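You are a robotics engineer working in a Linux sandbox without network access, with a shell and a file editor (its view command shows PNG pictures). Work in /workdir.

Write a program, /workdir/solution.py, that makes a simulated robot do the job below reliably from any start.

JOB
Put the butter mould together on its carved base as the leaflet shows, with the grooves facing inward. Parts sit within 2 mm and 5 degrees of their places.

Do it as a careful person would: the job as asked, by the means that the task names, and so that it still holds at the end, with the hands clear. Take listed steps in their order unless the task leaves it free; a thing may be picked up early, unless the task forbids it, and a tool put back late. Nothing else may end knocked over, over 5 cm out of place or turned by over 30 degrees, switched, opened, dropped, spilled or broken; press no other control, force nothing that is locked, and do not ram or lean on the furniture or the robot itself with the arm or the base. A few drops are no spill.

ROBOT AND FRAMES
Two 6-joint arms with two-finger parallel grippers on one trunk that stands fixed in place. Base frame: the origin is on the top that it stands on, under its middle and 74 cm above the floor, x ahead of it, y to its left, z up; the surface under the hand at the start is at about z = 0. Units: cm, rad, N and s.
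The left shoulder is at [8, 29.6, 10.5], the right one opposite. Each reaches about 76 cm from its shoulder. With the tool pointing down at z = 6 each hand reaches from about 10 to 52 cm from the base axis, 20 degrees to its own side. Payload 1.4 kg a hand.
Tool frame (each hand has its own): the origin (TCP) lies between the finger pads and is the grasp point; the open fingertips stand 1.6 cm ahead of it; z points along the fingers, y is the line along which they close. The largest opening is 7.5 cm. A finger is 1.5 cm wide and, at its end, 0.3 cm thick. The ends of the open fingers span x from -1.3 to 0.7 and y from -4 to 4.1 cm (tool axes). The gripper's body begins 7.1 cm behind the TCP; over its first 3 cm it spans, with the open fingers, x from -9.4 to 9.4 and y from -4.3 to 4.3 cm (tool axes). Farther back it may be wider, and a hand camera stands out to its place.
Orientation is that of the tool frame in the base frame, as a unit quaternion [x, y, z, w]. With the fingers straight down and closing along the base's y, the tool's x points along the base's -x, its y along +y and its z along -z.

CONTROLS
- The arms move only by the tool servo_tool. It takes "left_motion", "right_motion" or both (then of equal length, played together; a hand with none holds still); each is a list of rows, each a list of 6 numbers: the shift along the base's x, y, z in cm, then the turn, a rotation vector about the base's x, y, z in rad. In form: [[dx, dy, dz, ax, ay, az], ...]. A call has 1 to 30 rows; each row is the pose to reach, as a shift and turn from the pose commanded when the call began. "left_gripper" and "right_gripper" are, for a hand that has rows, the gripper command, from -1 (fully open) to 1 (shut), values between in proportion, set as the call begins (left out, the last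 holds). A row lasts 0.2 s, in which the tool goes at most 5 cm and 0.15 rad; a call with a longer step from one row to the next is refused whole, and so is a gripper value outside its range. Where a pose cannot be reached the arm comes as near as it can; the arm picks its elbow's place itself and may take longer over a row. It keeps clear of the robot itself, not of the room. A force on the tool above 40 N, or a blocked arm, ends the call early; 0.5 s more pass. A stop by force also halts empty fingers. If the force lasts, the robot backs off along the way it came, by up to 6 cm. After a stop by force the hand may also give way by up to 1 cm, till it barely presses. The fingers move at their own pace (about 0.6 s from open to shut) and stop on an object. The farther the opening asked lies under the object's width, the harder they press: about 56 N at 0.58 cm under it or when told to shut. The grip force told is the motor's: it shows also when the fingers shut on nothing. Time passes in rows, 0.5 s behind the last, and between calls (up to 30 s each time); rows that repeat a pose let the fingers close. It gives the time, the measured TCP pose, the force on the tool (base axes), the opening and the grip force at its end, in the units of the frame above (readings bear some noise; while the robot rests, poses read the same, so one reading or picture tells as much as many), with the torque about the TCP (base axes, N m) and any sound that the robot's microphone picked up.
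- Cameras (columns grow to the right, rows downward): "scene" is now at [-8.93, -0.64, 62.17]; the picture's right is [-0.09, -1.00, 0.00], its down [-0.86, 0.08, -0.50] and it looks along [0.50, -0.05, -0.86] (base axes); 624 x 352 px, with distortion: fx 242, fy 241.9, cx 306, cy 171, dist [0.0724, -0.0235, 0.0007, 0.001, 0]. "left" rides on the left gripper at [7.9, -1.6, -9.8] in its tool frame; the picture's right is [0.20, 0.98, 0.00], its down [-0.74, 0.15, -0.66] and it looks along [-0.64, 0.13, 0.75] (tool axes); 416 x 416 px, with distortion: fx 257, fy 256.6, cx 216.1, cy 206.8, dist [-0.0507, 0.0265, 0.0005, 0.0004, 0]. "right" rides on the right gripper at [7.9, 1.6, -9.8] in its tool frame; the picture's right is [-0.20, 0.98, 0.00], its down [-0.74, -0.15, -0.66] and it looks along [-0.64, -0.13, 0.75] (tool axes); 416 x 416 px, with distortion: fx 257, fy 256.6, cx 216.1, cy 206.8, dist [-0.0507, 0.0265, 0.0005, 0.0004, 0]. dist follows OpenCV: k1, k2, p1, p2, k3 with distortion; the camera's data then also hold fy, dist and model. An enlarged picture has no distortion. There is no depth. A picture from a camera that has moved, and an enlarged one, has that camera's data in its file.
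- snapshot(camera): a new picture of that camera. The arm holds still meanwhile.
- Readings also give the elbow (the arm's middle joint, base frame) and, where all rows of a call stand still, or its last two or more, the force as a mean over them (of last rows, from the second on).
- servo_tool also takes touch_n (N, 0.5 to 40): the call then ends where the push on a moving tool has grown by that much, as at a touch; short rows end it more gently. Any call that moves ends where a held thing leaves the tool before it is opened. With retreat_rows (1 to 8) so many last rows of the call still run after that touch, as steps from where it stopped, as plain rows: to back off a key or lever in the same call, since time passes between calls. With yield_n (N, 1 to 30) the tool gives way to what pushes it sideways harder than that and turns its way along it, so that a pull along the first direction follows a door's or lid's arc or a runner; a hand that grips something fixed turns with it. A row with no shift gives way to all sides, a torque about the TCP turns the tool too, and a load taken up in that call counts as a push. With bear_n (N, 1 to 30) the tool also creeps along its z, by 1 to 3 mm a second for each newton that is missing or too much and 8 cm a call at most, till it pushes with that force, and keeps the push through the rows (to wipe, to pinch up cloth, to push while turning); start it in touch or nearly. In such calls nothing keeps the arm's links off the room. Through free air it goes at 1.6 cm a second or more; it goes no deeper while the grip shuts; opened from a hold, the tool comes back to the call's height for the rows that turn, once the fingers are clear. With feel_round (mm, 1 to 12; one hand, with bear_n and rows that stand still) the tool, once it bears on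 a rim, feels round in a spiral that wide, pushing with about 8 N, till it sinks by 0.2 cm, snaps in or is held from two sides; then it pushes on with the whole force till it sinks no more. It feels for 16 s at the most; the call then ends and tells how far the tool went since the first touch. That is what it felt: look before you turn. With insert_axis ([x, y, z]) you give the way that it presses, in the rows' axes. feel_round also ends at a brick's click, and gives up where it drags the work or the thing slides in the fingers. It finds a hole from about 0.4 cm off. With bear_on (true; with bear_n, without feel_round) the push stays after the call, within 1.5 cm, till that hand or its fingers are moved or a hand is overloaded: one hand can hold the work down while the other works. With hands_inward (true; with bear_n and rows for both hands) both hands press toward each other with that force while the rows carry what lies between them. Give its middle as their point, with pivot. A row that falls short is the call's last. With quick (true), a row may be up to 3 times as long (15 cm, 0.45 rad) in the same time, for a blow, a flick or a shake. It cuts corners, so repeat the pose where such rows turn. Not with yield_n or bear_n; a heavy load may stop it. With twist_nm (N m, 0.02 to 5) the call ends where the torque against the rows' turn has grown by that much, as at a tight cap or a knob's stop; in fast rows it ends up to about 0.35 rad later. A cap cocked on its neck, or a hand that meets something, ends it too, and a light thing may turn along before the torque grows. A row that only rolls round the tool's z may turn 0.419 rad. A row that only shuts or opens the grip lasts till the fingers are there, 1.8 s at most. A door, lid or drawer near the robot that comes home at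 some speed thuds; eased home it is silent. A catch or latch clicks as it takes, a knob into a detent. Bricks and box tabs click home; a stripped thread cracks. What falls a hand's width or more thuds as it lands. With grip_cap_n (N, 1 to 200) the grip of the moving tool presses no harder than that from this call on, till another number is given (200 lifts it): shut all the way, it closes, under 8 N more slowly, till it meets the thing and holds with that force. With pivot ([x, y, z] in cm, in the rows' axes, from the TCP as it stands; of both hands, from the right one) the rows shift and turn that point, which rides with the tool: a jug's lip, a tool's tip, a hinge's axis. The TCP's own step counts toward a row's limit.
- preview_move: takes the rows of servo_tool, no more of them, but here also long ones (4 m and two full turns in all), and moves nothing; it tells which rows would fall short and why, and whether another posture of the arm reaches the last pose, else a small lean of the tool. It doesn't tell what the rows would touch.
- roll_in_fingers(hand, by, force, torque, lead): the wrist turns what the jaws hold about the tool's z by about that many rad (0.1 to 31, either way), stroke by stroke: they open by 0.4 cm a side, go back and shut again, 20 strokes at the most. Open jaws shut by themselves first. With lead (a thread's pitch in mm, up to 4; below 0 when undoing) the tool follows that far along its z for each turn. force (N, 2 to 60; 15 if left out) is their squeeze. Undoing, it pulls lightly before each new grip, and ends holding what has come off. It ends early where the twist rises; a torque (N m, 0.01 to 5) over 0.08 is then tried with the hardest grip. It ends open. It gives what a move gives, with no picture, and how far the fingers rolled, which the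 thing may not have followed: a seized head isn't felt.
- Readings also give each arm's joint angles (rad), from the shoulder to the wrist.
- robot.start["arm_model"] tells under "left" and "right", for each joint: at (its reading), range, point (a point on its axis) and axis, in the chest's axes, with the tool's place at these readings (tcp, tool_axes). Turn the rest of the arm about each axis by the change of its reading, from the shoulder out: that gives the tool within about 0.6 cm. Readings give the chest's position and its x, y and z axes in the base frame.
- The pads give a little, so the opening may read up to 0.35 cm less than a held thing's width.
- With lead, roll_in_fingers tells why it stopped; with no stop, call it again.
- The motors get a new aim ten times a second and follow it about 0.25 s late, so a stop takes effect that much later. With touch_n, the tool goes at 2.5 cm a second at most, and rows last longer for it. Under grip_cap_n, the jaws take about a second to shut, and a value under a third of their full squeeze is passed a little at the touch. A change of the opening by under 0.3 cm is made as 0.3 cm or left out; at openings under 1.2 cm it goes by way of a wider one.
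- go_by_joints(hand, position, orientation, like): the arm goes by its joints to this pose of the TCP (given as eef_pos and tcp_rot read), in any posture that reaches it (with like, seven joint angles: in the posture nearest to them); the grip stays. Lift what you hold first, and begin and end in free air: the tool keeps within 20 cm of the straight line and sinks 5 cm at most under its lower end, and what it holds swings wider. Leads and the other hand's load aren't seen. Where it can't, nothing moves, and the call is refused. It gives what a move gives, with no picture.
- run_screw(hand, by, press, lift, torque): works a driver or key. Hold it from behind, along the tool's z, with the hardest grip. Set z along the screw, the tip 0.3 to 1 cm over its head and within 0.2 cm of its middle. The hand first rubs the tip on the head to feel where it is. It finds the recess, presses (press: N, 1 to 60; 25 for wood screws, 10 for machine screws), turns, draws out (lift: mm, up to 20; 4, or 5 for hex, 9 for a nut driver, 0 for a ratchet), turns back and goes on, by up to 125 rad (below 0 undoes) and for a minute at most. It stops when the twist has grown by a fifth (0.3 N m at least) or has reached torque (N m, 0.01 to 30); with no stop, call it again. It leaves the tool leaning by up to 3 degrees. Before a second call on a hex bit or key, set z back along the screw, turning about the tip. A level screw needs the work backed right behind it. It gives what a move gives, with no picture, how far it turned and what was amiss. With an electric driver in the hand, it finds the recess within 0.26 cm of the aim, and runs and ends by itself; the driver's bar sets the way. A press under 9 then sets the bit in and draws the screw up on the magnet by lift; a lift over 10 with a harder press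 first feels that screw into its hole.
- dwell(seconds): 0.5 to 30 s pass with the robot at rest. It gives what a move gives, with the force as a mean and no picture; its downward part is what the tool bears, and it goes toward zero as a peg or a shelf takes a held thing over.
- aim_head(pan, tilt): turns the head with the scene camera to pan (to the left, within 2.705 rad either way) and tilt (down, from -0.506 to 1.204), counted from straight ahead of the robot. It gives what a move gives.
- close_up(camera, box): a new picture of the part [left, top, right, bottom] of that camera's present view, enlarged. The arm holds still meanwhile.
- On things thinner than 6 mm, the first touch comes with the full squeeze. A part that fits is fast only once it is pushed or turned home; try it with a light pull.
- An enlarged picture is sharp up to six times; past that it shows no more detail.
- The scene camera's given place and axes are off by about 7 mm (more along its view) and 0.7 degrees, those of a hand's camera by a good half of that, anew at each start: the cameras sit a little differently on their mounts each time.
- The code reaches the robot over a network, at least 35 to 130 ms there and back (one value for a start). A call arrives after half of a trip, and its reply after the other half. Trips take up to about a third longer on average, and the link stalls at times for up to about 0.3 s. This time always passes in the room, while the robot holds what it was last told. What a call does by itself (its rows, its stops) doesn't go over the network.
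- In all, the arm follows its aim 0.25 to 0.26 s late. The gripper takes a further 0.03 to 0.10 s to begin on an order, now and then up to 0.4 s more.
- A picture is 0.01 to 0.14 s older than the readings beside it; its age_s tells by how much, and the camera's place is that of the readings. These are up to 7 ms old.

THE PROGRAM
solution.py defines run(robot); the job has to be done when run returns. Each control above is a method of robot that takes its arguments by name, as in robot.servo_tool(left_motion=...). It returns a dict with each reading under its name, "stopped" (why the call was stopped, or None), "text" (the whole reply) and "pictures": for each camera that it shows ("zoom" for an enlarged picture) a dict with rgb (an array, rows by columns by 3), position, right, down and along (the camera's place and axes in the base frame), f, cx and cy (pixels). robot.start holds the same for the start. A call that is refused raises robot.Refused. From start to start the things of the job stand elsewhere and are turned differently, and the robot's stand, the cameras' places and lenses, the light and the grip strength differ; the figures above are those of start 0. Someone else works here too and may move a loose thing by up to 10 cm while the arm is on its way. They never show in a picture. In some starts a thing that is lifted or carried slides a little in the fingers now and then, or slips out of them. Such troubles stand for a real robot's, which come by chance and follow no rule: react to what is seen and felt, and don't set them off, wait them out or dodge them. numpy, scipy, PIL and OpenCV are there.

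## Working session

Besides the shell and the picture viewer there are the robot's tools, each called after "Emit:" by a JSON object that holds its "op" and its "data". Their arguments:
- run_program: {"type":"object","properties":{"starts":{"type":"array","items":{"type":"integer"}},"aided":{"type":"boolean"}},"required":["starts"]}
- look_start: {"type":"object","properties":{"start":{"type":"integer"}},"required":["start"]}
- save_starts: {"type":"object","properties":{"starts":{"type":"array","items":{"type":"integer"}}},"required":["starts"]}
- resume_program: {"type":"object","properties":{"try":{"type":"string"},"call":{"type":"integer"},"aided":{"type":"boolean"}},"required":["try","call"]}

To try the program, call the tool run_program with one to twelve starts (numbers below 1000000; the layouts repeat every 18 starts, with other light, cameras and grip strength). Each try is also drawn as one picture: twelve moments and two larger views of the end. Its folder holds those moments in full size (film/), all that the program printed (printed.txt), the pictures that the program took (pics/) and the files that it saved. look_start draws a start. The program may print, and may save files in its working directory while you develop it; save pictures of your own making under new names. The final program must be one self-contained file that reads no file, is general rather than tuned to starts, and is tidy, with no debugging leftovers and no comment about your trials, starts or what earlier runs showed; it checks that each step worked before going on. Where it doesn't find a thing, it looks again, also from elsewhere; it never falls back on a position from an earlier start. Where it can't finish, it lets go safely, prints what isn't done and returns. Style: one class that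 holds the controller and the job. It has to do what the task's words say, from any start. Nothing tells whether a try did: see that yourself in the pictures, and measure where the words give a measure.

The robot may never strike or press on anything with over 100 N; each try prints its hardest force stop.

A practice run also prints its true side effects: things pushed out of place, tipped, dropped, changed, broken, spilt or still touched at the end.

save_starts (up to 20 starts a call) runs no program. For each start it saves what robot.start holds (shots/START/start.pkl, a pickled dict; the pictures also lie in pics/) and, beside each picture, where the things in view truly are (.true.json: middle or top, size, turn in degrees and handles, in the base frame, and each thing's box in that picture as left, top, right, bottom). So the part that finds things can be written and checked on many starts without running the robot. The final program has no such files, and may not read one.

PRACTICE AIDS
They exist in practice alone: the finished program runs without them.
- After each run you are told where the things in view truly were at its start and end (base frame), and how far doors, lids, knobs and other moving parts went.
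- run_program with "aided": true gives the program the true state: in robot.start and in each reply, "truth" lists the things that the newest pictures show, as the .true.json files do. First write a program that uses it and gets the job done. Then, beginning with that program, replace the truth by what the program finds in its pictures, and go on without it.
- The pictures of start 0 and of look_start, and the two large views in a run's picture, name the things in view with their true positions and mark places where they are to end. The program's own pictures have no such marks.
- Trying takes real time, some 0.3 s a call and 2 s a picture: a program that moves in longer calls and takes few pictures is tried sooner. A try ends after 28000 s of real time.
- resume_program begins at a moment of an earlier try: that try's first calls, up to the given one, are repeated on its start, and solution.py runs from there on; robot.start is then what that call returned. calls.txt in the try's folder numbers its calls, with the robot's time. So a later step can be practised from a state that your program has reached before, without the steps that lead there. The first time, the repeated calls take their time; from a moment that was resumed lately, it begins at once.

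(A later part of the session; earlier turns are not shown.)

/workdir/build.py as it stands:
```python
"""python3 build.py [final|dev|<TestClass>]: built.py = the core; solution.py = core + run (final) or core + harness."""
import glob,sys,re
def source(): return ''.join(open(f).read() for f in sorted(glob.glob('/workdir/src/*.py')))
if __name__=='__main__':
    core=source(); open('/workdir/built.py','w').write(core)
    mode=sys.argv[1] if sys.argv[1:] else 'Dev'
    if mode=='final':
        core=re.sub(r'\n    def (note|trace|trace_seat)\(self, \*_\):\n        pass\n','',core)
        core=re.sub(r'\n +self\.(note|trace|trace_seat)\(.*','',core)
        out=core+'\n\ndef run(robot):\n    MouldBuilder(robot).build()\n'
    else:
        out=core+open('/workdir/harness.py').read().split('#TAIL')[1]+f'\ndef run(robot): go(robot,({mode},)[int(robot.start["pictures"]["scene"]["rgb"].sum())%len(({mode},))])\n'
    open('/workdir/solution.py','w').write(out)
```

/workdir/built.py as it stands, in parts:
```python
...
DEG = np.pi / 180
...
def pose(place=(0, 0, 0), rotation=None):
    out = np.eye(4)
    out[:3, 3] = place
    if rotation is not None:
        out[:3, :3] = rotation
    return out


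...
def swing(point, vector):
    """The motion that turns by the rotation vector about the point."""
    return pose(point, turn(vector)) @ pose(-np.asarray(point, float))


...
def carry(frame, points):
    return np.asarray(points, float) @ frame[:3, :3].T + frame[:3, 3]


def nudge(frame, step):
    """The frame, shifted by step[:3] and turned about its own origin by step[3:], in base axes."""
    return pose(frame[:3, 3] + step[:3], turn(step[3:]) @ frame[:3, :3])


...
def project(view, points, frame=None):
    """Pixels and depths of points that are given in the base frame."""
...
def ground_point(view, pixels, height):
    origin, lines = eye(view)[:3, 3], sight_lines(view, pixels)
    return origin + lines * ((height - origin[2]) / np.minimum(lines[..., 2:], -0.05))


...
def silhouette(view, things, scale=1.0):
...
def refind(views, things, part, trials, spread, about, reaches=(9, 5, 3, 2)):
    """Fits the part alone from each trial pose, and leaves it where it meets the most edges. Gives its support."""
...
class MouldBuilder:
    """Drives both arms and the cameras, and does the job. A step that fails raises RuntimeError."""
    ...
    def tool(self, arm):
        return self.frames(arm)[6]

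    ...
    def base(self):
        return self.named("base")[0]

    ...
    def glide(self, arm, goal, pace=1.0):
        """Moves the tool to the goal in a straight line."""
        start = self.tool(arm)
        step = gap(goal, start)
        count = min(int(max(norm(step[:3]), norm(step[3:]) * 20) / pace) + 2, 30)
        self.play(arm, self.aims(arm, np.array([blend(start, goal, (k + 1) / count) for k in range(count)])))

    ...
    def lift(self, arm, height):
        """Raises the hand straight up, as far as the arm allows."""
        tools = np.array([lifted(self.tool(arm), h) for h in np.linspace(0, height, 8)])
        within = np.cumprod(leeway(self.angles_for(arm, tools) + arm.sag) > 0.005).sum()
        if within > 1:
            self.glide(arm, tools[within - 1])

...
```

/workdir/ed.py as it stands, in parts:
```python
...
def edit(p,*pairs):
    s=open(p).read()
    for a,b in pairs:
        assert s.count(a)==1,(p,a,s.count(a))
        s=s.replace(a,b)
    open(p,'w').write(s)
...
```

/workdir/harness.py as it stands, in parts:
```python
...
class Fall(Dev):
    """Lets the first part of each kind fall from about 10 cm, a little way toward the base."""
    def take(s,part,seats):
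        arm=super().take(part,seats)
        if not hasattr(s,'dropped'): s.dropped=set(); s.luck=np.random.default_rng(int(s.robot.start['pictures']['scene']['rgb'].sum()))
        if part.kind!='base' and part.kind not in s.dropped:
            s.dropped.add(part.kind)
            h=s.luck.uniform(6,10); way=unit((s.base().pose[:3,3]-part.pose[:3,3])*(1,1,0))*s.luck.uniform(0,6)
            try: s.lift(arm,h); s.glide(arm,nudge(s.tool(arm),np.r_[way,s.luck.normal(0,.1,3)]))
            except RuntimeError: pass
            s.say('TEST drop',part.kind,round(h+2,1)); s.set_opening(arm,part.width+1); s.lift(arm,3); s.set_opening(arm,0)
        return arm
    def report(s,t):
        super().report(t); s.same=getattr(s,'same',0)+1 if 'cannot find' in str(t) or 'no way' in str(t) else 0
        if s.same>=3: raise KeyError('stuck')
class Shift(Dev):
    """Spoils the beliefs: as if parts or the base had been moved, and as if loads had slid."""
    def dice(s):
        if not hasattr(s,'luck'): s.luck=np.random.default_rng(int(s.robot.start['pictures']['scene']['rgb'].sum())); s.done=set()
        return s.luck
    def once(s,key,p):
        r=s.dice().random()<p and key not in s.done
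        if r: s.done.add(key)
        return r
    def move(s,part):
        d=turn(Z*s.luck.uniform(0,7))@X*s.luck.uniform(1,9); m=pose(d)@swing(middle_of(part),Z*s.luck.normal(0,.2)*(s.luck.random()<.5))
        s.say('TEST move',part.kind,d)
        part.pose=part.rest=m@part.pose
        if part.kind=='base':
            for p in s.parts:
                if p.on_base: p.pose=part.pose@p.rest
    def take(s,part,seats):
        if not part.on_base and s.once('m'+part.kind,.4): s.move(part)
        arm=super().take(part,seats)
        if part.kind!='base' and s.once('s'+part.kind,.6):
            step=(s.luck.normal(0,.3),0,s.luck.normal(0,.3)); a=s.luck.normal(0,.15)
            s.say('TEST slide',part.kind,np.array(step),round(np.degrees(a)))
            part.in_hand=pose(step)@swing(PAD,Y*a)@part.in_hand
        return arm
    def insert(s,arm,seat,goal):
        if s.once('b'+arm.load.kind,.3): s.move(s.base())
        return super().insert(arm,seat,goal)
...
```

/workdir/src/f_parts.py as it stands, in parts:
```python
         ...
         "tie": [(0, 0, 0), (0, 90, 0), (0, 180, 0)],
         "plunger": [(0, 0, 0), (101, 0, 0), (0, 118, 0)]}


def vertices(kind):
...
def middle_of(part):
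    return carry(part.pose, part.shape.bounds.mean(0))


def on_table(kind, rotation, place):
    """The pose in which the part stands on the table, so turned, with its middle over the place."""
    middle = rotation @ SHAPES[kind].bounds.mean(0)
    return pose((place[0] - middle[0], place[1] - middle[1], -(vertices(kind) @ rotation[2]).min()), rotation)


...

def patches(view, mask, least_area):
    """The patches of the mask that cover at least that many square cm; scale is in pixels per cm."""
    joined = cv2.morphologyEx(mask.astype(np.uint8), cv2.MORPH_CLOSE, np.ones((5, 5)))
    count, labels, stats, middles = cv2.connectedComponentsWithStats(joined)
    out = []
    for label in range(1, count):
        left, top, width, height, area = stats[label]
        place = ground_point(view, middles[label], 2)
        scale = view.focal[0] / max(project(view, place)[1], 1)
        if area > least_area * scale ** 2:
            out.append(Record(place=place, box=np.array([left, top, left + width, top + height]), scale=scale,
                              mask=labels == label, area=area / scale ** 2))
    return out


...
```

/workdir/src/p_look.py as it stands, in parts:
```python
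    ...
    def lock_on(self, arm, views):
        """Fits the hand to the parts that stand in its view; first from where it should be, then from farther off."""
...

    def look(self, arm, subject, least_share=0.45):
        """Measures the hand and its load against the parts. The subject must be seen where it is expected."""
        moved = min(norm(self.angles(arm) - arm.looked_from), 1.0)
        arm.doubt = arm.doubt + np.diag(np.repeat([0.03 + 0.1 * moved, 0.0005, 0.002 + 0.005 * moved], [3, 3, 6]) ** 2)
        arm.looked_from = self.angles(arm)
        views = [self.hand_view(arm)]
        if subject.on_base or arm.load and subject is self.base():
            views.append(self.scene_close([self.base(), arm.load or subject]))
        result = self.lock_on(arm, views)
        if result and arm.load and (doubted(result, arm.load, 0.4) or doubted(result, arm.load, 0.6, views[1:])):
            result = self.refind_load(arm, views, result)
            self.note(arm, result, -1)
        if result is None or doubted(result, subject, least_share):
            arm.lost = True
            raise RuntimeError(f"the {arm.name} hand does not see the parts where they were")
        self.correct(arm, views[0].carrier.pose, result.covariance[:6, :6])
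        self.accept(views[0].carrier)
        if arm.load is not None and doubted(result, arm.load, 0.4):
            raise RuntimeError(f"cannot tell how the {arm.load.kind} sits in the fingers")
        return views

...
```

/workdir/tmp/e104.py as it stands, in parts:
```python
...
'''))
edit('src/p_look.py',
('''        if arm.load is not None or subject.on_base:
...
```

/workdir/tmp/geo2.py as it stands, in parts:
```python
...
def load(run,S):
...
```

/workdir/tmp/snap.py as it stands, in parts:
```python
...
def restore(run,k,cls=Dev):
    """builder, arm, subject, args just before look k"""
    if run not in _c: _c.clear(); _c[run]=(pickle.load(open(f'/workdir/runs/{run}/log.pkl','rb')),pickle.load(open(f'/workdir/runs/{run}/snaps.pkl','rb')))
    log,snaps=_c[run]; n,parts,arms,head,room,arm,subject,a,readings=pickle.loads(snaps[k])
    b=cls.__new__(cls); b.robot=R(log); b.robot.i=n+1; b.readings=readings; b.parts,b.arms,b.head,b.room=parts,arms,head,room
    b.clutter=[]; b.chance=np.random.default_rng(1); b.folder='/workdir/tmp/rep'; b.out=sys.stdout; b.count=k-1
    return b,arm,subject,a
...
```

```bash
cd /workdir && python3 - <<'E'
import pickle,numpy as np
out=sorted(pickle.load(open('/workdir/tmp/roll0.pkl','rb'))+pickle.load(open('/workdir/tmp/roll1.pkl','rb')))
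print(np.round(sorted([r[3][0][3]+r[3][0][4] for r in out if not r[0].startswith('023')])[-12:],1))
E
sed -n '/^355 /,/^425 /p' runs/023_start128/dev.txt | cut -c1-200 | grep -v "^.*plan tie at.*n=2" | head -40; echo; sed -n '/^330 /,/^500 /p' runs/023_start136/dev.txt | cut -c1-170 | sed -E 's/(base|board|side|plunger)(\([^)]*\)[ST0-9]*|:[0-9,.]*) ?//g'
```

```text
[1.2 1.3 1.4 1.4 1.9 2.1 2.1 2.6 2.9 3.  3.5 4.9]
355 538s   look56 r sw=0.00 hand[0.2 -0.1 0.2 | 0.11 -0.03 -0.00] st=0.4 base:243,0.93 side:128,0.97 tie:75,0.95 board:41,1.00 side:147,0.97 board:28,1.00 tie:58,0.67
355 538s seat tie 97 0.95 [-0.4 -0.8 -0.0 | 0.33 0.51 -0.03]
355 538s plan tie at [ 40.74 -31.32] n=1 right cost 23.8 slant 90 twist 40 pad [-0.25  3.    2.  ] -> rest [ 27.21 -42.52   4.85]
359 545s   look57 r sw=0.13 hand[-1.8 1.7 0.5 | -0.01 0.26 0.15] st=1.1 base:28,1.00 tie:25,0.91 board:12,1.00 side:72,0.94 board:28,1.00 tie:58,0.87
359 545s plan tie at [ 40.8  -31.31] n=1 right cost 29.3 slant 90 twist 40 pad [-0.37  0.    2.  ] -> rest [ 29.77 -42.74   4.85]
362 549s   look58 r sw=0.14 hand[-0.8 -0.3 -0.4 | 0.11 0.14 -0.14] st=0.4 base:31,0.54 tie:88,0.76
362 549s   look59 r sw=0.24 hand[-0.8 -0.3 -0.4 | 0.11 0.14 -0.14] st=0.4 base:31,0.54 tie:88,0.76
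365 556s at grip [1.1 -0.1 0.8 | 0.18 -0.16 -0.02] F [-0.7, 0.5, 0.1] w 6.5
367 559s plan tie at [ 41.84 -31.51] n=1 right cost 13.4 slant 90 twist 0 pad [-0.37 -0.    2.  ] -> rest [ 59.23 -37.08   4.85]
371 566s   look60 r sw=0.16 hand[0.5 -0.5 -0.5 | -0.03 -0.10 -0.07] st=0.3 tie:42,0.70 load[-1.5 -0.1 1.3 | -0.06 -0.47 -0.06]
373 568s   look61 r sw=0.17 hand[-0.0 -0.0 -0.1 | -0.01 0.02 0.00] st=0.0 tie:39,0.74 load[-0.7 -0.3 0.7 | -0.16 -0.42 -0.19]
375 571s put down [0.8 -1.9 1.9 | -0.41 -0.20 -0.25] F [0.9, 1.3, 2.2] w 1.09
378 573s   look62 r sw=0.17 hand[-0.5 0.7 2.8 | -0.08 -0.65 -0.11] st=0.8 tie:53,0.63
378 573s   look63 r sw=0.27 hand[-0.5 0.7 2.8 | -0.08 -0.65 -0.11] st=0.8 tie:53,0.63
378 573s plan tie at [ 59.6 -37.2] n=1 right cost 10.8 slant 38 twist 0 pad [0.  0.  2.2] -> rest [ 32.5 -41.   -0. ]
385 584s   look64 r sw=0.16 hand[-7.7 0.4 -23.4 | 0.72 3.71 -0.70] st=5.2 tie:49,0.61
385 584s   look65 r sw=0.26 hand[-10.6 0.3 -32.9 | 1.06 5.21 -1.03] st=7.3 tie:49,0.54
385 584s TROUBLE the right hand does not see the parts where they were
391 588s survey: base(33.4,-16.4,1.1) side(30.8,-13.8,4.6)S tie(38.7,-11.4,7.1)S board(37.6,-12.4,5.0)S plunger(19.9,16.0,4.2) side(35.9,-19.1,4.6)S board(29.2,-20.4,5.0)S tie(58.3,-37.6,4.9)T90
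391 588s plan tie at [ 59.57 -37.22] n=1 right cost 8.4 slant 38 twist 0 pad [0.  0.  2.6] -> seat [-7.4  0.   5.8]
395 594s   look66 r sw=0.55 hand[-15.6 2.1 -36.1 | 2.00 4.93 -0.42] st=1.8 tie:52,0.44
395 594s   look67 r sw=0.65 hand[-15.6 2.1 -36.1 | 2.00 4.93 -0.42] st=1.8 tie:52,0.44
395 594s TROUBLE the right hand does not see the parts where they were
401 598s survey: base(33.4,-16.4,1.1) side(30.8,-13.8,4.6)S tie(38.7,-11.4,7.1)S board(37.6,-12.4,5.0)S plunger(19.9,16.0,4.2) side(35.9,-19.1,4.6)S board(29.2,-20.4,5.0)S tie(58.3,-37.6,4.9)T90
401 598s plan tie at [ 59.53 -37.2 ] n=1 right cost 9.5 slant 38 twist 40 pad [0.  0.  2.2] -> seat [-7.4  0.   5.8]
405 605s   look68 r sw=0.55 hand[0.7 14.7 9.9 | -0.36 2.84 -0.41] st=1.9 base:72,0.53 tie:32,0.22
405 605s   look69 r sw=0.65 hand[0.7 14.7 9.9 | -0.36 2.84 -0.41] st=1.9 base:72,0.53 tie:32,0.22
405 605s TROUBLE the right hand does not see the parts where they were
411 610s survey: base(33.4,-16.4,1.1) side(30.8,-13.8,4.6)S tie(38.7,-11.4,7.1)S board(37.6,-12.4,5.0)S plunger(19.9,16.0,4.2) side(35.9,-19.1,4.6)S board(29.1,-20.4,5.0)S tie(58.3,-37.6,4.9)T90
411 610s plan tie at [ 59.52 -37.19] n=1 right cost 9.7 slant 38 twist -20 pad [0.  0.  2.6] -> seat [-7.4  0.   5.8]
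415 616s   look70 r sw=0.56 hand[-5.1 0.6 -4.5 | 2.56 1.66 -1.28] st=1.4 tie:72,0.86
415 616s plan tie at [ 59.51 -37.18] n=1 right cost 9.7 slant 38 twist -20 pad [0.  0.  2.6] -> seat [-7.4  0.   5.8]
418 621s   look71 r sw=0.17 hand[-1.2 2.9 1.6 | 0.59 -0.05 -0.74] st=1.3 tie:93,0.88
421 628s at grip [0.0 0.4 0.4 | 0.03 0.11 -0.02] F [-0.4, 0.7, 0.4] w 4.69
423 630s plan tie at [ 59.08 -37.87] n=1 right cost 2.5 slant 38 twist 0 pad [0.  0.  2.6] -> seat [-7.4  0.   5.8]
429 638s   look72 r sw=0.22 hand[-2.9 -1.5 -1.8 | 0.44 -1.34 -0.71] st=1.6 base:179,0.94 side:24,0.96 tie:47,0.92 board:17,1.00 side:53,0.96 tie:26,0.67 load[-1.6 0.0 0.2 | 0.02 -0.44 -0.02]
433 645s   look73 r sw=0.00 hand[-0.2 0.3 -0.0 | -0.10 -0.12 0.13] st=0.4 base:124,0.95 side:40,0.94 tie:50,0.85 board:34,0.96 side:44,0.88 board:16,0.89 tie:25,0.71 load[-0.3 0.0 0.5 | 0.06 0.18 -0.0
436 649s   look74 r sw=0.00 hand[0.1 0.0 0.1 | 0.02 0.01 0.08] st=0.2 base:116,0.86 side:40,0.93 tie:50,0.93 board:28,0.96 side:45,0.88 board:19,0.80 tie:21,0.72 load[-0.1 -0.0 0.4 | 0.03 0.02 -0.03]
436 649s hover seen [-1.0 0.0 -2.5 | 0.45 0.27 0.24] F [-0.6, -1.3, -1.1] w 1.03
437 655s entered [-0.4 1.2 -1.4 | 0.30 -0.15 -0.04] F [-0.4, -0.1, -1.1] w 1.03

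330 524s   look51 r sw=0.00 hand[0.4 -0.4 -0.9 | -0.05 0.16 -0.06] st=0.9 tie:29,1.00 tie:81,0.82
330 524s seat tie 37 0.97 [-0.5 1.4 -0.0 | 0.01 -0.18 0.75]
330 524s plan tie at [45.11 -8.95] n=1 right cost 22.6 slant 165 twist 0 pad [ 0.  -3.8  1.9] -> rest [ 34.18 -48.21   4.85]
334 530s   look52 r sw=0.14 hand[0.3 0.7 2.2 | -0.15 -0.02 0.00] st=1.1 tie:43,0.98 tie:52,0.94
334 530s plan tie at [45.   -8.94] n=1 right cost 23.1 slant 165 twist 0 pad [ 0.  -3.8  1.9] -> rest [ 40.75 -42.07   4.85]
337 534s   look53 r sw=0.00 hand[-0.0 0.2 -1.4 | 0.06 0.28 -0.07] st=0.9 tie:26,0.69 tie:56,0.79
340 541s at grip [-0.4 -0.4 2.3 | -0.36 0.08 0.13] F [-2.5, 0.0, 1.1] w 3.14
342 544s plan tie at [44.89 -9.12] n=1 right cost 19.7 slant 165 twist 0 pad [ 0.  -3.8  1.9] -> rest [ 33.47 -43.29   4.85]
348 556s   look54 r sw=0.14 hand[0.2 1.7 3.1 | -0.66 -0.39 0.09] st=1.2 tie:31,0.93 tie:19,0.83 load[-0
350 558s   look55 r sw=0.00 hand[0.3 -1.2 1.7 | -0.35 -0.02 -0.05] st=1.0 tie:20,1.00 tie:23,0.87 load[-0.0 -0.1 -0.0
352 561s put down [-0.1 -1.0 3.5 | -0.19 -0.17 -0.22] F [-0.4, -0.8, 2.5] w 1.06
356 565s   look56 r sw=0.00 hand[-0.0 -0.4 1.1 | -0.09 -0.07 -0.16] st=0.7 tie:20,1.00 tie:44,0.10
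356 565s TROUBLE the right hand does not see the parts where they were
364 573s survey: tie(34.6,-11.1,7.1)S 
364 573s plan tie at [ 39.78 -38.64] n=1 right cost 24.2 slant 165 twist 0 pad [0.  3.8 1.9] -> rest [37.06  4.83  4.85]
368 580s   look57 r sw=0.49 hand[-6.6 -0.2 1.0 | -2.13 -0.75 2.35] st=1.5 tie:49,0.98
368 580s plan tie at [ 39.73 -38.69] n=1 right cost 31.9 slant 165 twist 0 pad [0.  3.8 1.9] -> rest [ 55.06 -29.28   4.85]
371 584s   look58 r sw=0.13 hand[-1.4 1.7 0.0 | -0.04 0.15 0.03] st=0.8 tie:57,0.86
374 591s at grip [-0.1 -1.1 2.5 | -0.12 0.27 -0.17] F [-1.6, 0.9, 1.0] w 3.06
376 594s plan tie at [ 39.41 -38.87] n=1 right cost 22.1 slant 165 twist -0 pad [0.  3.8 1.9] -> rest [ 27.49 -36.82   4.85]
381 603s   look59 r sw=0.17 hand[0.4 2.7 1.5 | -0.73 -0.60 -0.23] st=1.0 tie:32,0.98 ti
383 606s   look60 r sw=0.12 hand[0.0 1.8 -0.8 | -0.12 -0.20 0.03] st=0.9 tie:37,1.00 tie:22,0.67 load[-
385 609s put down [0.3 -0.8 2.1 | 0.41 -0.72 -0.23] F [-1.5, -3.3, -0.1] w 1.06
389 613s   look61 r sw=0.00 hand[-0.5 -0.0 -0.7 | 0.04 0.02 0.03] st=0.6 tie:30,0.98 tie:47,0.12
389 613s TROUBLE the right hand does not see the parts where they were
397 621s survey: tie(34.6,-11.2,7.1)S 
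397 621s plan tie at [ 33.61 -32.11] n=1 right cost 24.1 slant 165 twist 0 pad [0.  3.8 1.9] -> rest [ 41.53 -43.7    4.85]
401 629s   look62 r sw=0.46 hand[-6.8 2.1 4.1 | -2.72 -0.82 1.70] st=1.6 tie:25,0.89 tie:49,0.94
401 629s plan tie at [ 33.62 -32.1 ] n=1 right cost 24.3 slant 165 twist 0 pad [0.  3.8 1.9] -> rest [36.55  4.32  4.85]
404 633s   look63 r sw=0.00 hand[-1.8 1.1 -0.3 | -0.10 0.15 0.25] st=1.0 tie:55,0.86
407 640s at grip [0.3 -2.1 4.8 | -0.41 -0.13 -0.08] F [0.0, -0.7, 1.9] w 3.06
409 643s plan tie at [ 33.41 -32.31] n=1 right cost 21.3 slant 165 twist -0 pad [0.  3.8 1.9] -> rest [ 44.93 -42.7    4.85]
414 650s   look64 r sw=0.18 hand[0.0 0.0 0.0 | -0.00 -0.01 0.00] st=0.0 tie:22,0.61 load[1.1 -0.1 0.7 | -0.01 -0.86 0.01]
416 653s   look65 r sw=0.20 hand[0.0 0.0 0.0 | -0.00 -0.01 0.01] st=0.0 tie:22,0.65 load[-0.2 0.1 0.4 | -0.01 0.10 -0.02]
418 656s put down [-0.6 -1.3 7.6 | -0.65 0.57 -0.02] F [2.6, 2.2, 1.2] w 1.04
422 660s   look66 r sw=0.20 hand[0.1 2.3 -6.4 | 0.01 0.59 0.22] st=1.2 tie:50,0.90
422 660s plan tie at [ 44.9  -42.87] n=1 right cost 9.5 slant 38 twist -40 pad [0.  0.  2.2] -> seat [-7.4  0.   5.8]
428 674s   look67 r sw=0.18 hand[1.2 -2.6 1.0 | -0.35 -1.52 0.07] st=1.6 tie:33,0.70
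428 674s plan tie at [ 44.99 -43.13] n=1 right cost 9.5 slant 38 twist -40 pad [0.  0.  2.2] -> seat [-7.4  0.   5.8]
431 678s   look68 r sw=0.00 hand[-0.1 -0.3 -0.9 | 0.00 -0.12 0.01] st=0.6 tie:45,0.86
434 685s at grip [-1.1 -1.1 0.1 | 0.27 0.05 -0.09] F [3.2, -3.1, -1.2] w 6.44
436 688s TROUBLE the fingers missed the tie
445 696s survey: tie(34.6,-11.1,7.1)S 
445 696s plan tie at [ 44.8  -43.13] n=1 right cost 11.8 slant 98 twist 0 pad [0.  0.  2.2] -> rest [ 28.62 -41.84   4.85]
449 704s   look69 r sw=0.15 hand[-4.5 -2.0 0.7 | 0.61 0.32 -0.68] st=2.0 tie:42,0.89
449 704s plan tie at [ 44.94 -43.  ] n=1 right cost 11.7 slant 98 twist 0 pad [0.  0.  2.2] -> rest [ 27.04 -39.18   4.85]
452 709s   look70 r sw=0.00 hand[-0.2 0.2 -0.4 | -0.02 0.14 0.04] st=0.4 tie:53,0.74
455 716s at grip [0.2 -0.2 -0.2 | 0.10 0.05 0.03] F [0.5, -0.7, -0.2] w 3.09
457 718s plan tie at [ 44.69 -43.03] n=1 right cost 11.8 slant 98 twist 0 pad [ 0.  -0.   2.2] -> rest [ 30.14 -42.29   4.85]
462 727s   look71 r sw=0.13 hand[-0.0 -0.0 0.0 | -0.00 -0.00 -0.00] st=0.0 tie:33,0.50 load[1.3 -0.0 0.2 | -0.01 1.18 -0.03]
464 730s   look72 r sw=0.14 hand[-0.0 0.0 -0.0 | 0.00 0.00 -0.00] st=0.0 tie:33,0.42 load[-0.0 0.1 0.2 | -0.01 0.11 -0.01]
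464 730s TROUBLE the right hand does not see the parts where they were
471 735s survey: tie(34.7,-11.1,7.1)S 
471 735s plan tie at [ 21.76 -41.12] n=1 right cost 10.9 slant 96 twist -1 pad [-0.    0.01  2.07] -> rest [ 40.69 -40.4    4.85]
474 741s   look73 r sw=0.49 hand[-2.5 4.5 -1.3 | -1.04 0.18 2.01] st=1.0 tie:15,1.00 tie:30,0.90 load[1.3 -0.4 -1.1 | -0.20 -0.51 -0.06]
476 743s   look74 r sw=0.15 hand[-0.5 0.3 -0.6 | 0.08 -0.58 0.39] st=1.3 tie:29,0.84 load[-0.1 0.0 0.0 | -0.09 -0.10 -0.03]
479 748s put down [1.7 0.2 -3.1 | 0.21 -0.44 0.12] F [2.5, 1.0, 2.4] w 1.04
482 750s   look75 r sw=0.12 hand[0.1 -1.3 3.0 | -0.37 -0.38 0.01] st=1.0 tie:53,0.70
482 750s plan tie at [ 40.64 -40.29] n=1 right cost 3.8 slant 38 twist 0 pad [0.  0.  2.2] -> seat [-7.4  0.   5.8]
488 761s   look76 r sw=0.16 hand[-1.0 1.9 -2.5 | -0.50 0.27 0.28] st=1.0 tie:26,0.91 tie:30,0.77
488 761s plan tie at [ 40.84 -40.18] n=1 right cost 3.8 slant 38 twist 0 pad [0.  0.  2.2] -> seat [-7.4  0.   5.8]
491 765s   look77 r sw=0.00 hand[-0.6 0.8 -0.1 | 0.07 -0.01 -0.04] st=0.5 tie:38,0.64
494 772s at grip [0.2 -0.7 0.1 | -0.12 0.02 -0.12] F [0.3, -2.0, -0.2] w 3.14
496 774s plan tie at [ 40.82 -40.32] n=1 right cost 2.6 slant 38 twist 0 pad [0.  0.  2.2] -> seat [-7.4  0.   5.8]
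502 783s   look78 r sw=0.17 hand[1.3 1.9 3.2 | -0.46 0.10 -0.43] st=1.3 tie:33,0.94 tie:42,0.90 load
506 789s   look79 r sw=0.00 hand[0.0 0.5 -0.2 | -0.06 0.05 0.09] st=0.4 tie:35,0.94 tie:42,0.88 load
509 794s   look80 r sw=0.00 hand[-0.1 0.1 -0.0 | -0.02 0.03 -0.01] st=0.2 tie:35,0.94 tie:40,0.85 lo
509 794s hover seen [-1.1 1.6 -1.4 | 0.59 0.32 -0.03] F [-1.2, -0.2, -1.3] w 1.05
510 799s entered [0.8 -0.1 0.4 | -0.11 -0.32 0.35] F [-1.6, -1.6, -4.1] w 1.05
514 804s   look81 r sw=0.00 hand[-0.2 -0.0 0.3 | 0.01 0.01 0.04] st=0.4 tie:36,0.94 tie:35,0.86 load
514 804s down seen [0.1 -0.6 1.0 | -0.25 0.46 0.29] F [-2.3, 0.5, 0.1] w 1.05
518 808s   look82 r sw=0.00 hand[0.4 -0.7 -0.3 | -0.06 -0.07 -0.20] st=0.8 tie:37,0.93 tie:50,0.86
518 808s seat tie 70 0.93 [0.2 -2.3 -1.0 | -0.20 -0.02 -0.05]
518 808s plan plunger at [21.51 16.47] n=1 right cost 0.9 slant 23 twist 0 pad [0.  0.  7.1] -> seat [0.  0.  2.2]
522 815s   look83 r sw=0.17 hand[2.1 0.1 -3.0 | -0.57 -0.67 -0.03] st=1.7 
522 815s plan plunger at [21.42 16.38] n=1 right cost 0.9 slant 23 twist 0 pad [0.  0.  7.1] -> seat [0.  0.  2.2]
525 820s   look84 r sw=0.14 hand[-0.6 -0.2 -0.0 | -0.15 0.01 0.06] st=0.3 
528 827s at grip [0.3 -0.6 0.1 | -0.06 -0.15 -0.18] F [0.8, 0.9, 0.2] w 5.05
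533 835s TEST drop plunger 8.6
536 838s TROUBLE the plunger slipped out of the fingers
543 844s survey: tie(34.8,-11.0,7.0)S tie(28.2,-24.4,7.0)S 
543 844s plan plunger at [22.25 16.52] n=1 right cost 0.9 slant 23 twist 0 pad [0.  0.  7.1] -> seat [0.  0.  2.2]
548 855s   look85 r sw=0.00 hand[0.4 0.8 0.4 | 0.13 0.02 -0.03] st=0.5 
548 855s plan plunger at [22.18 16.38] n=1 right cost 0.9 slant 23 twist 0 pad [0.  0.  7.1] -> seat [0.  0.  2.2]
552 862s   look86 r sw=0.15 hand[-0.6 0.4 -0.4 | -0.02 -0.30 0.19] st=0.7 
555 869s at grip [0.5 -0.3 1.2 | -0.06 -0.06 -0.01] F [0.0, 1.5, 0.7] w 4.98
557 872s plan plunger at [22.15 16.14] n=1 right cost 0.8 slant 23 twist 0 pad [-0.  -0.   7.1] -> seat [0.  0.  2.2]
562 878s   look87 r sw=0.15 hand[-0.8 1.1 2.9 | 0.39 -0.04 -0.26] st=1.2 tie:39,0.90 tie:32,1.00 lo
566 884s   look88 r sw=0.00 hand[-0.0 -0.3 0.2 | -0.02 0.02 -0.03] st=0.2 tie:49,0.94 tie:35,1.00 plun
569 888s   look89 r sw=0.00 hand[-0.1 0.0 -0.3 | -0.02 0.04 0.01] st=0.3 tie:52,0.97 tie:35,1.00 plung
569 888s hover seen [-1.5 1.0 -1.0 | 0.34 0.23 0.14] F [0.4, -0.4, -1.4] w 2.81
570 894s entered [-0.2 0.1 0.1 | -0.19 -0.01 0.11] F [0.7, 0.3, -1.5] w 2.81
576 900s   look90 r sw=0.00 hand[-0.0 0.0 -0.1 | 0.15 -0.11 0.23] st=0.9 tie:41,0.95 tie:153,0.95 plu
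576 900s down seen [0.7 -0.7 1.7 | -0.18 -0.34 0.15] F [0.8, -0.2, 1.0] w 2.81
580 903s   look91 r sw=0.00 hand[-0.1 0.2 0.2 | 0.08 0.10 -0.02] st=0.5 tie:70,0.96 tie:83,1.00 plung
580 903s seat plunger 107 0.78 [0.5 -0.9 0.7 | 0.19 -0.21 0.16]
586 909s survey: tie(34.7,-11.0,7.1)S tie(28.2,-24.3,7.1)S 
```

```bash
cd /workdir && for r in runs/0[12]*_start*; do [ -f $r/dev.txt ] && grep -B3 "slipped" $r/dev.txt | awk -v r=$r '{l[NR]=$0} /slipped/{ if (l[NR-1] !~ /TEST/) print r, substr(l[NR-1],1,60), "=>", $0}' ; done | cut -c1-190
```

```text
runs/010_start10   File "/workdir/built.py", line 960, in command =>     raise RuntimeError(f"the {kind} slipped out of the fingers")
runs/010_start10     raise RuntimeError(f"the {kind} slipped out of the finge => RuntimeError: the side slipped out of the fingers
runs/013_start26 63 95s plan side at [ 18.14 -16.28] n=1 right cost 0.3 slant => 64 97s TROUBLE the side slipped out of the fingers
runs/014_start37 62 91s plan side at [59.84 35.7 ] n=1 left cost 9.1 slant 30 => 63 94s TROUBLE the side slipped out of the fingers
runs/015_start65 289 430s plan plunger at [ 24.54 -42.5 ] n=1 right cost 8.1  => 290 434s TROUBLE the plunger slipped out of the fingers
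runs/016_start69 221 340s at grip [0.0 -1.1 1.6 | 0.25 0.08 -0.05] F [-3.1, - => 223 343s TROUBLE the tie slipped out of the fingers
runs/016_start69 301 453s at grip [1.0 -0.9 3.1 | -0.08 -0.07 -0.03] F [-0.7, => 303 457s TROUBLE the plunger slipped out of the fingers
runs/017_start9 89 141s at grip [0.6 -0.2 -0.0 | -0.18 -0.29 -0.14] F [0.0,  => 91 144s TROUBLE the side slipped out of the fingers
runs/021_start111 214 314s plan tie at [ 23.38 -42.97] n=1 right cost 8.6 slan => 215 318s TROUBLE the tie slipped out of the fingers
runs/021_start111 250 365s plan tie at [ 19.26 -42.6 ] n=1 right cost 11.4 sla => 251 368s TROUBLE the tie slipped out of the fingers
runs/022_start118 205 313s plan tie at [ 57.25 -15.39] n=1 right cost 1.3 slan => 206 313s TROUBLE the tie slipped out of the fingers
runs/023_start135 311 457s at grip [0.1 -0.7 -1.1 | -0.11 0.06 -0.20] F [-0.1, => 313 459s TROUBLE the tie slipped out of the fingers
runs/023_start139 318 472s plan tie at [ 56.67 -19.13] n=1 right cost 2.5 slan => 320 477s TROUBLE the tie slipped out of the fingers
```

```bash
cd /workdir && cat ed.py | head -20 && python3 - <<'E'
from ed import *
edit('src/f_parts.py',
('''         "plunger": [(0, 0, 0), (101, 0, 0), (0, 118, 0)]}
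''','''         "plunger": [(0, 0, 0), (101, 0, 0), (0, 118, 0)]}
TIE_BAR = Z * 2.075
'''),
('''def patches(view''','''def mismatch(view, part, known):
    """The area round the part, in square cm, over which its silhouette and the picture's wood or brass differ."""
    own, scale = silhouette(view, [part]), view.focal[0] / project(view, middle_of(part))[1]
    others = cv2.dilate(silhouette(view, [other for other in known if other is not part]), np.ones((7, 7)))
    near = (cv2.dilate(own, np.ones((int(4 * scale) | 1,) * 2)) > 0) & (others == 0) & ~view.grey
    extra = view.wood * (cv2.dilate(own, np.ones((3, 3))) == 0)
    lacking = (1 - view.wood) * cv2.erode(own, np.ones((3, 3)))
    return (extra + lacking)[near].sum() / scale ** 2


def patches(view'''))
edit('src/p_look.py',
('''    def look(self, arm, subject''','''    def check_roll(self, tie, view):
        """A tie's bar looks alike from all sides. Its legs, seen along the bar, tell whether it has rolled over."""
        fitted, errors = tie.pose, []
        rolls = [swing(TIE_BAR, Y * angle * DEG) for angle in (0, 90, 180, 270)]
        for roll in rolls:
            refind([view], self.parts, tie, [fitted @ roll], np.repeat([0.4, 0.03], 3), TIE_BAR)
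            errors.append(mismatch(view, tie, self.parts))
        tie.pose = fitted
        if min(errors) < min(errors[0] - 1.2, 2.5):
            rolled = on_table("tie", (tie.rest @ rolls[np.argmin(errors)])[:3, :3], (0, 0))
            bar, pixel = carry(rolled, TIE_BAR), project(self.head.wide, carry(tie.rest, TIE_BAR))[0]
            tie.pose = tie.rest = pose(ground_point(self.head.wide, pixel, bar[2]) - bar) @ rolled
            raise RuntimeError("a tie has rolled over")

    def look(self, arm, subject'''),
('''        result = self.lock_on(arm, views)
        if result and arm.load and''','''        result = self.lock_on(arm, views)
        if subject.kind == "tie" and not subject.on_base and arm.load is None:
            self.check_roll(subject, views[0])
        if result and arm.load and'''))
E
cat > tmp/t_roll3.py <<'E'
exec(open('/workdir/tmp/snap.py').read())
data=pickle.load(open('/workdir/tmp/ties.pkl','rb'))
class Q(Dev):
    def note(s,*a): pass
import collections
res=collections.defaultdict(str)
for run,k,n,z,m,up in data:
    if int(run[-3:])%2!=int(sys.argv[1]): continue
    b,arm,part,a=restore(run,k,Q)
    try: MouldBuilder.look(b,arm,part,*a); c='.'
    except RuntimeError as e:
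        c='R' if 'rolled' in str(e) else 'x'
        if c=='R' and res[run].count('R')<2: print(run,k,m.round(1),middle_of(part).round(1),part.pose[2,:3].round(1))
    res[run]+=c
print(' '.join(f'{r[-3:]}:{v}' for r,v in res.items()))
E
python3 build.py Dev; (python3 tmp/t_roll3.py 0 & python3 tmp/t_roll3.py 1; wait)
```

```text
import os
os.chdir('/workdir')
def edit(p,*pairs):
    s=open(p).read()
    for a,b in pairs:
        assert s.count(a)==1,(p,a,s.count(a))
        s=s.replace(a,b)
    open(p,'w').write(s)
def between(p,a,b,new):
    s=open(p).read(); assert s.count(a)==1,(p,a,s.count(a)); i=s.index(a); j=s.index(b,i+len(a)) if b else len(s)
    open(p,'w').write(s[:i]+new+s[j:])
023_start126 38 [ 43.7 -18.8   1.3] [ 44.3 -19.2   0.6] [ 1.  0. -0.]
023_start126 40 [ 44.4 -18.8   1.3] [ 45.  -19.2   0.5] [ 1.  0. -0.]
023_start142 54 [ 9.2 -7.5  1.3] [10.4 -8.   0.5] [-1.  0.  0.]
023_start142 55 [ 9.3 -7.8  1.3] [10.5 -8.3  0.5] [-1.  0.  0.]
100:.... 102:.... 104:....... 106:.... 108:.... 110:.... 112:.... 114:....... 116:.... 118:...... 120:.... 122:....... 126:..R.RRx.xRx.R.RRxx.R.... 128:.......xxx.. 130:......... 136:......x..x.......... 142:.....xRRRRR
023_start135 47 [22.6 -7.9  1.3] [22.7 -7.6  0.5] [ 1.  0. -0.]
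023_start135 48 [22.9 -8.3  1.3] [23.  -8.   0.5] [ 1.  0. -0.]
023_start139 39 [29.6 -2.2  1.3] [29.9 -2.   0.6] [ 1.  0. -0.]
023_start139 40 [29.9 -2.8  1.3] [30.2 -2.6  0.6] [ 1.  0. -0.]
101:.... 103:.... 105:....... 107:....... 109:.... 111:............. 113:....... 115:.... 117:.... 119:.... 121:.... 123:....... 127:......... 129:................. 135:....RRRxRRxRRxRx..x.RxxR.RRxR.RRRRRR.R 137:......... 139:..RR.RRR..RR.RR.Rx..RRRR.R..RR.RRR.R.RRR
```

```bash
cd /workdir && python3 - <<'E'
from ed import *
edit('src/p_look.py',('min(errors[0] - 1.2, 2.5)','min(errors[0] - 0.7, 3)'))
edit('harness.py',
("""        if part.kind!='base' and part.kind not in s.dropped:
""","""        if part.kind in s.kinds and part.kind not in s.dropped:
"""),
("""            try: s.lift(arm,h); s.glide(arm,nudge(s.tool(arm),np.r_[way,s.luck.normal(0,.1,3)]))
            except RuntimeError: pass
""","""            try: s.lift(arm,h); s.glide(arm,nudge(s.tool(arm),np.r_[way,s.luck.normal(0,.1,3)]))
            except RuntimeError:
                if arm.load is None: raise
"""),
('''a little way toward the base."""
''','''a little way toward the base."""
    kinds=('side','board','tie','plunger')
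'''),
("class Shift(Dev):","class FallTie(Fall):\n    kinds=('tie',)\nclass Shift(Dev):"))
E
python3 build.py FallTie; (python3 tmp/t_roll3.py 0 & python3 tmp/t_roll3.py 1; wait) | grep -v '^023'
```

```text
100:.... 102:.... 104:....... 106:.... 108:.... 110:.... 112:.... 114:....... 116:.... 118:...... 120:.... 122:....... 126:..RRRRxRxRx.RRRRxxRR.... 128:.......xxx.. 130:......... 136:......R..R.......... 142:.....RRRRRR
101:.... 103:.... 105:....... 107:....... 109:.... 111:............. 113:....... 115:.... 117:.... 119:.... 121:.... 123:....... 127:......... 129:................. 135:....RRRxRRxRRxRxR.x.RxxRRRRxRRRRRRRR.R 137:......... 139:..RR.RRR..RRRRR.Rx..RRRR.RR.RR.RRR.RRRRR
```

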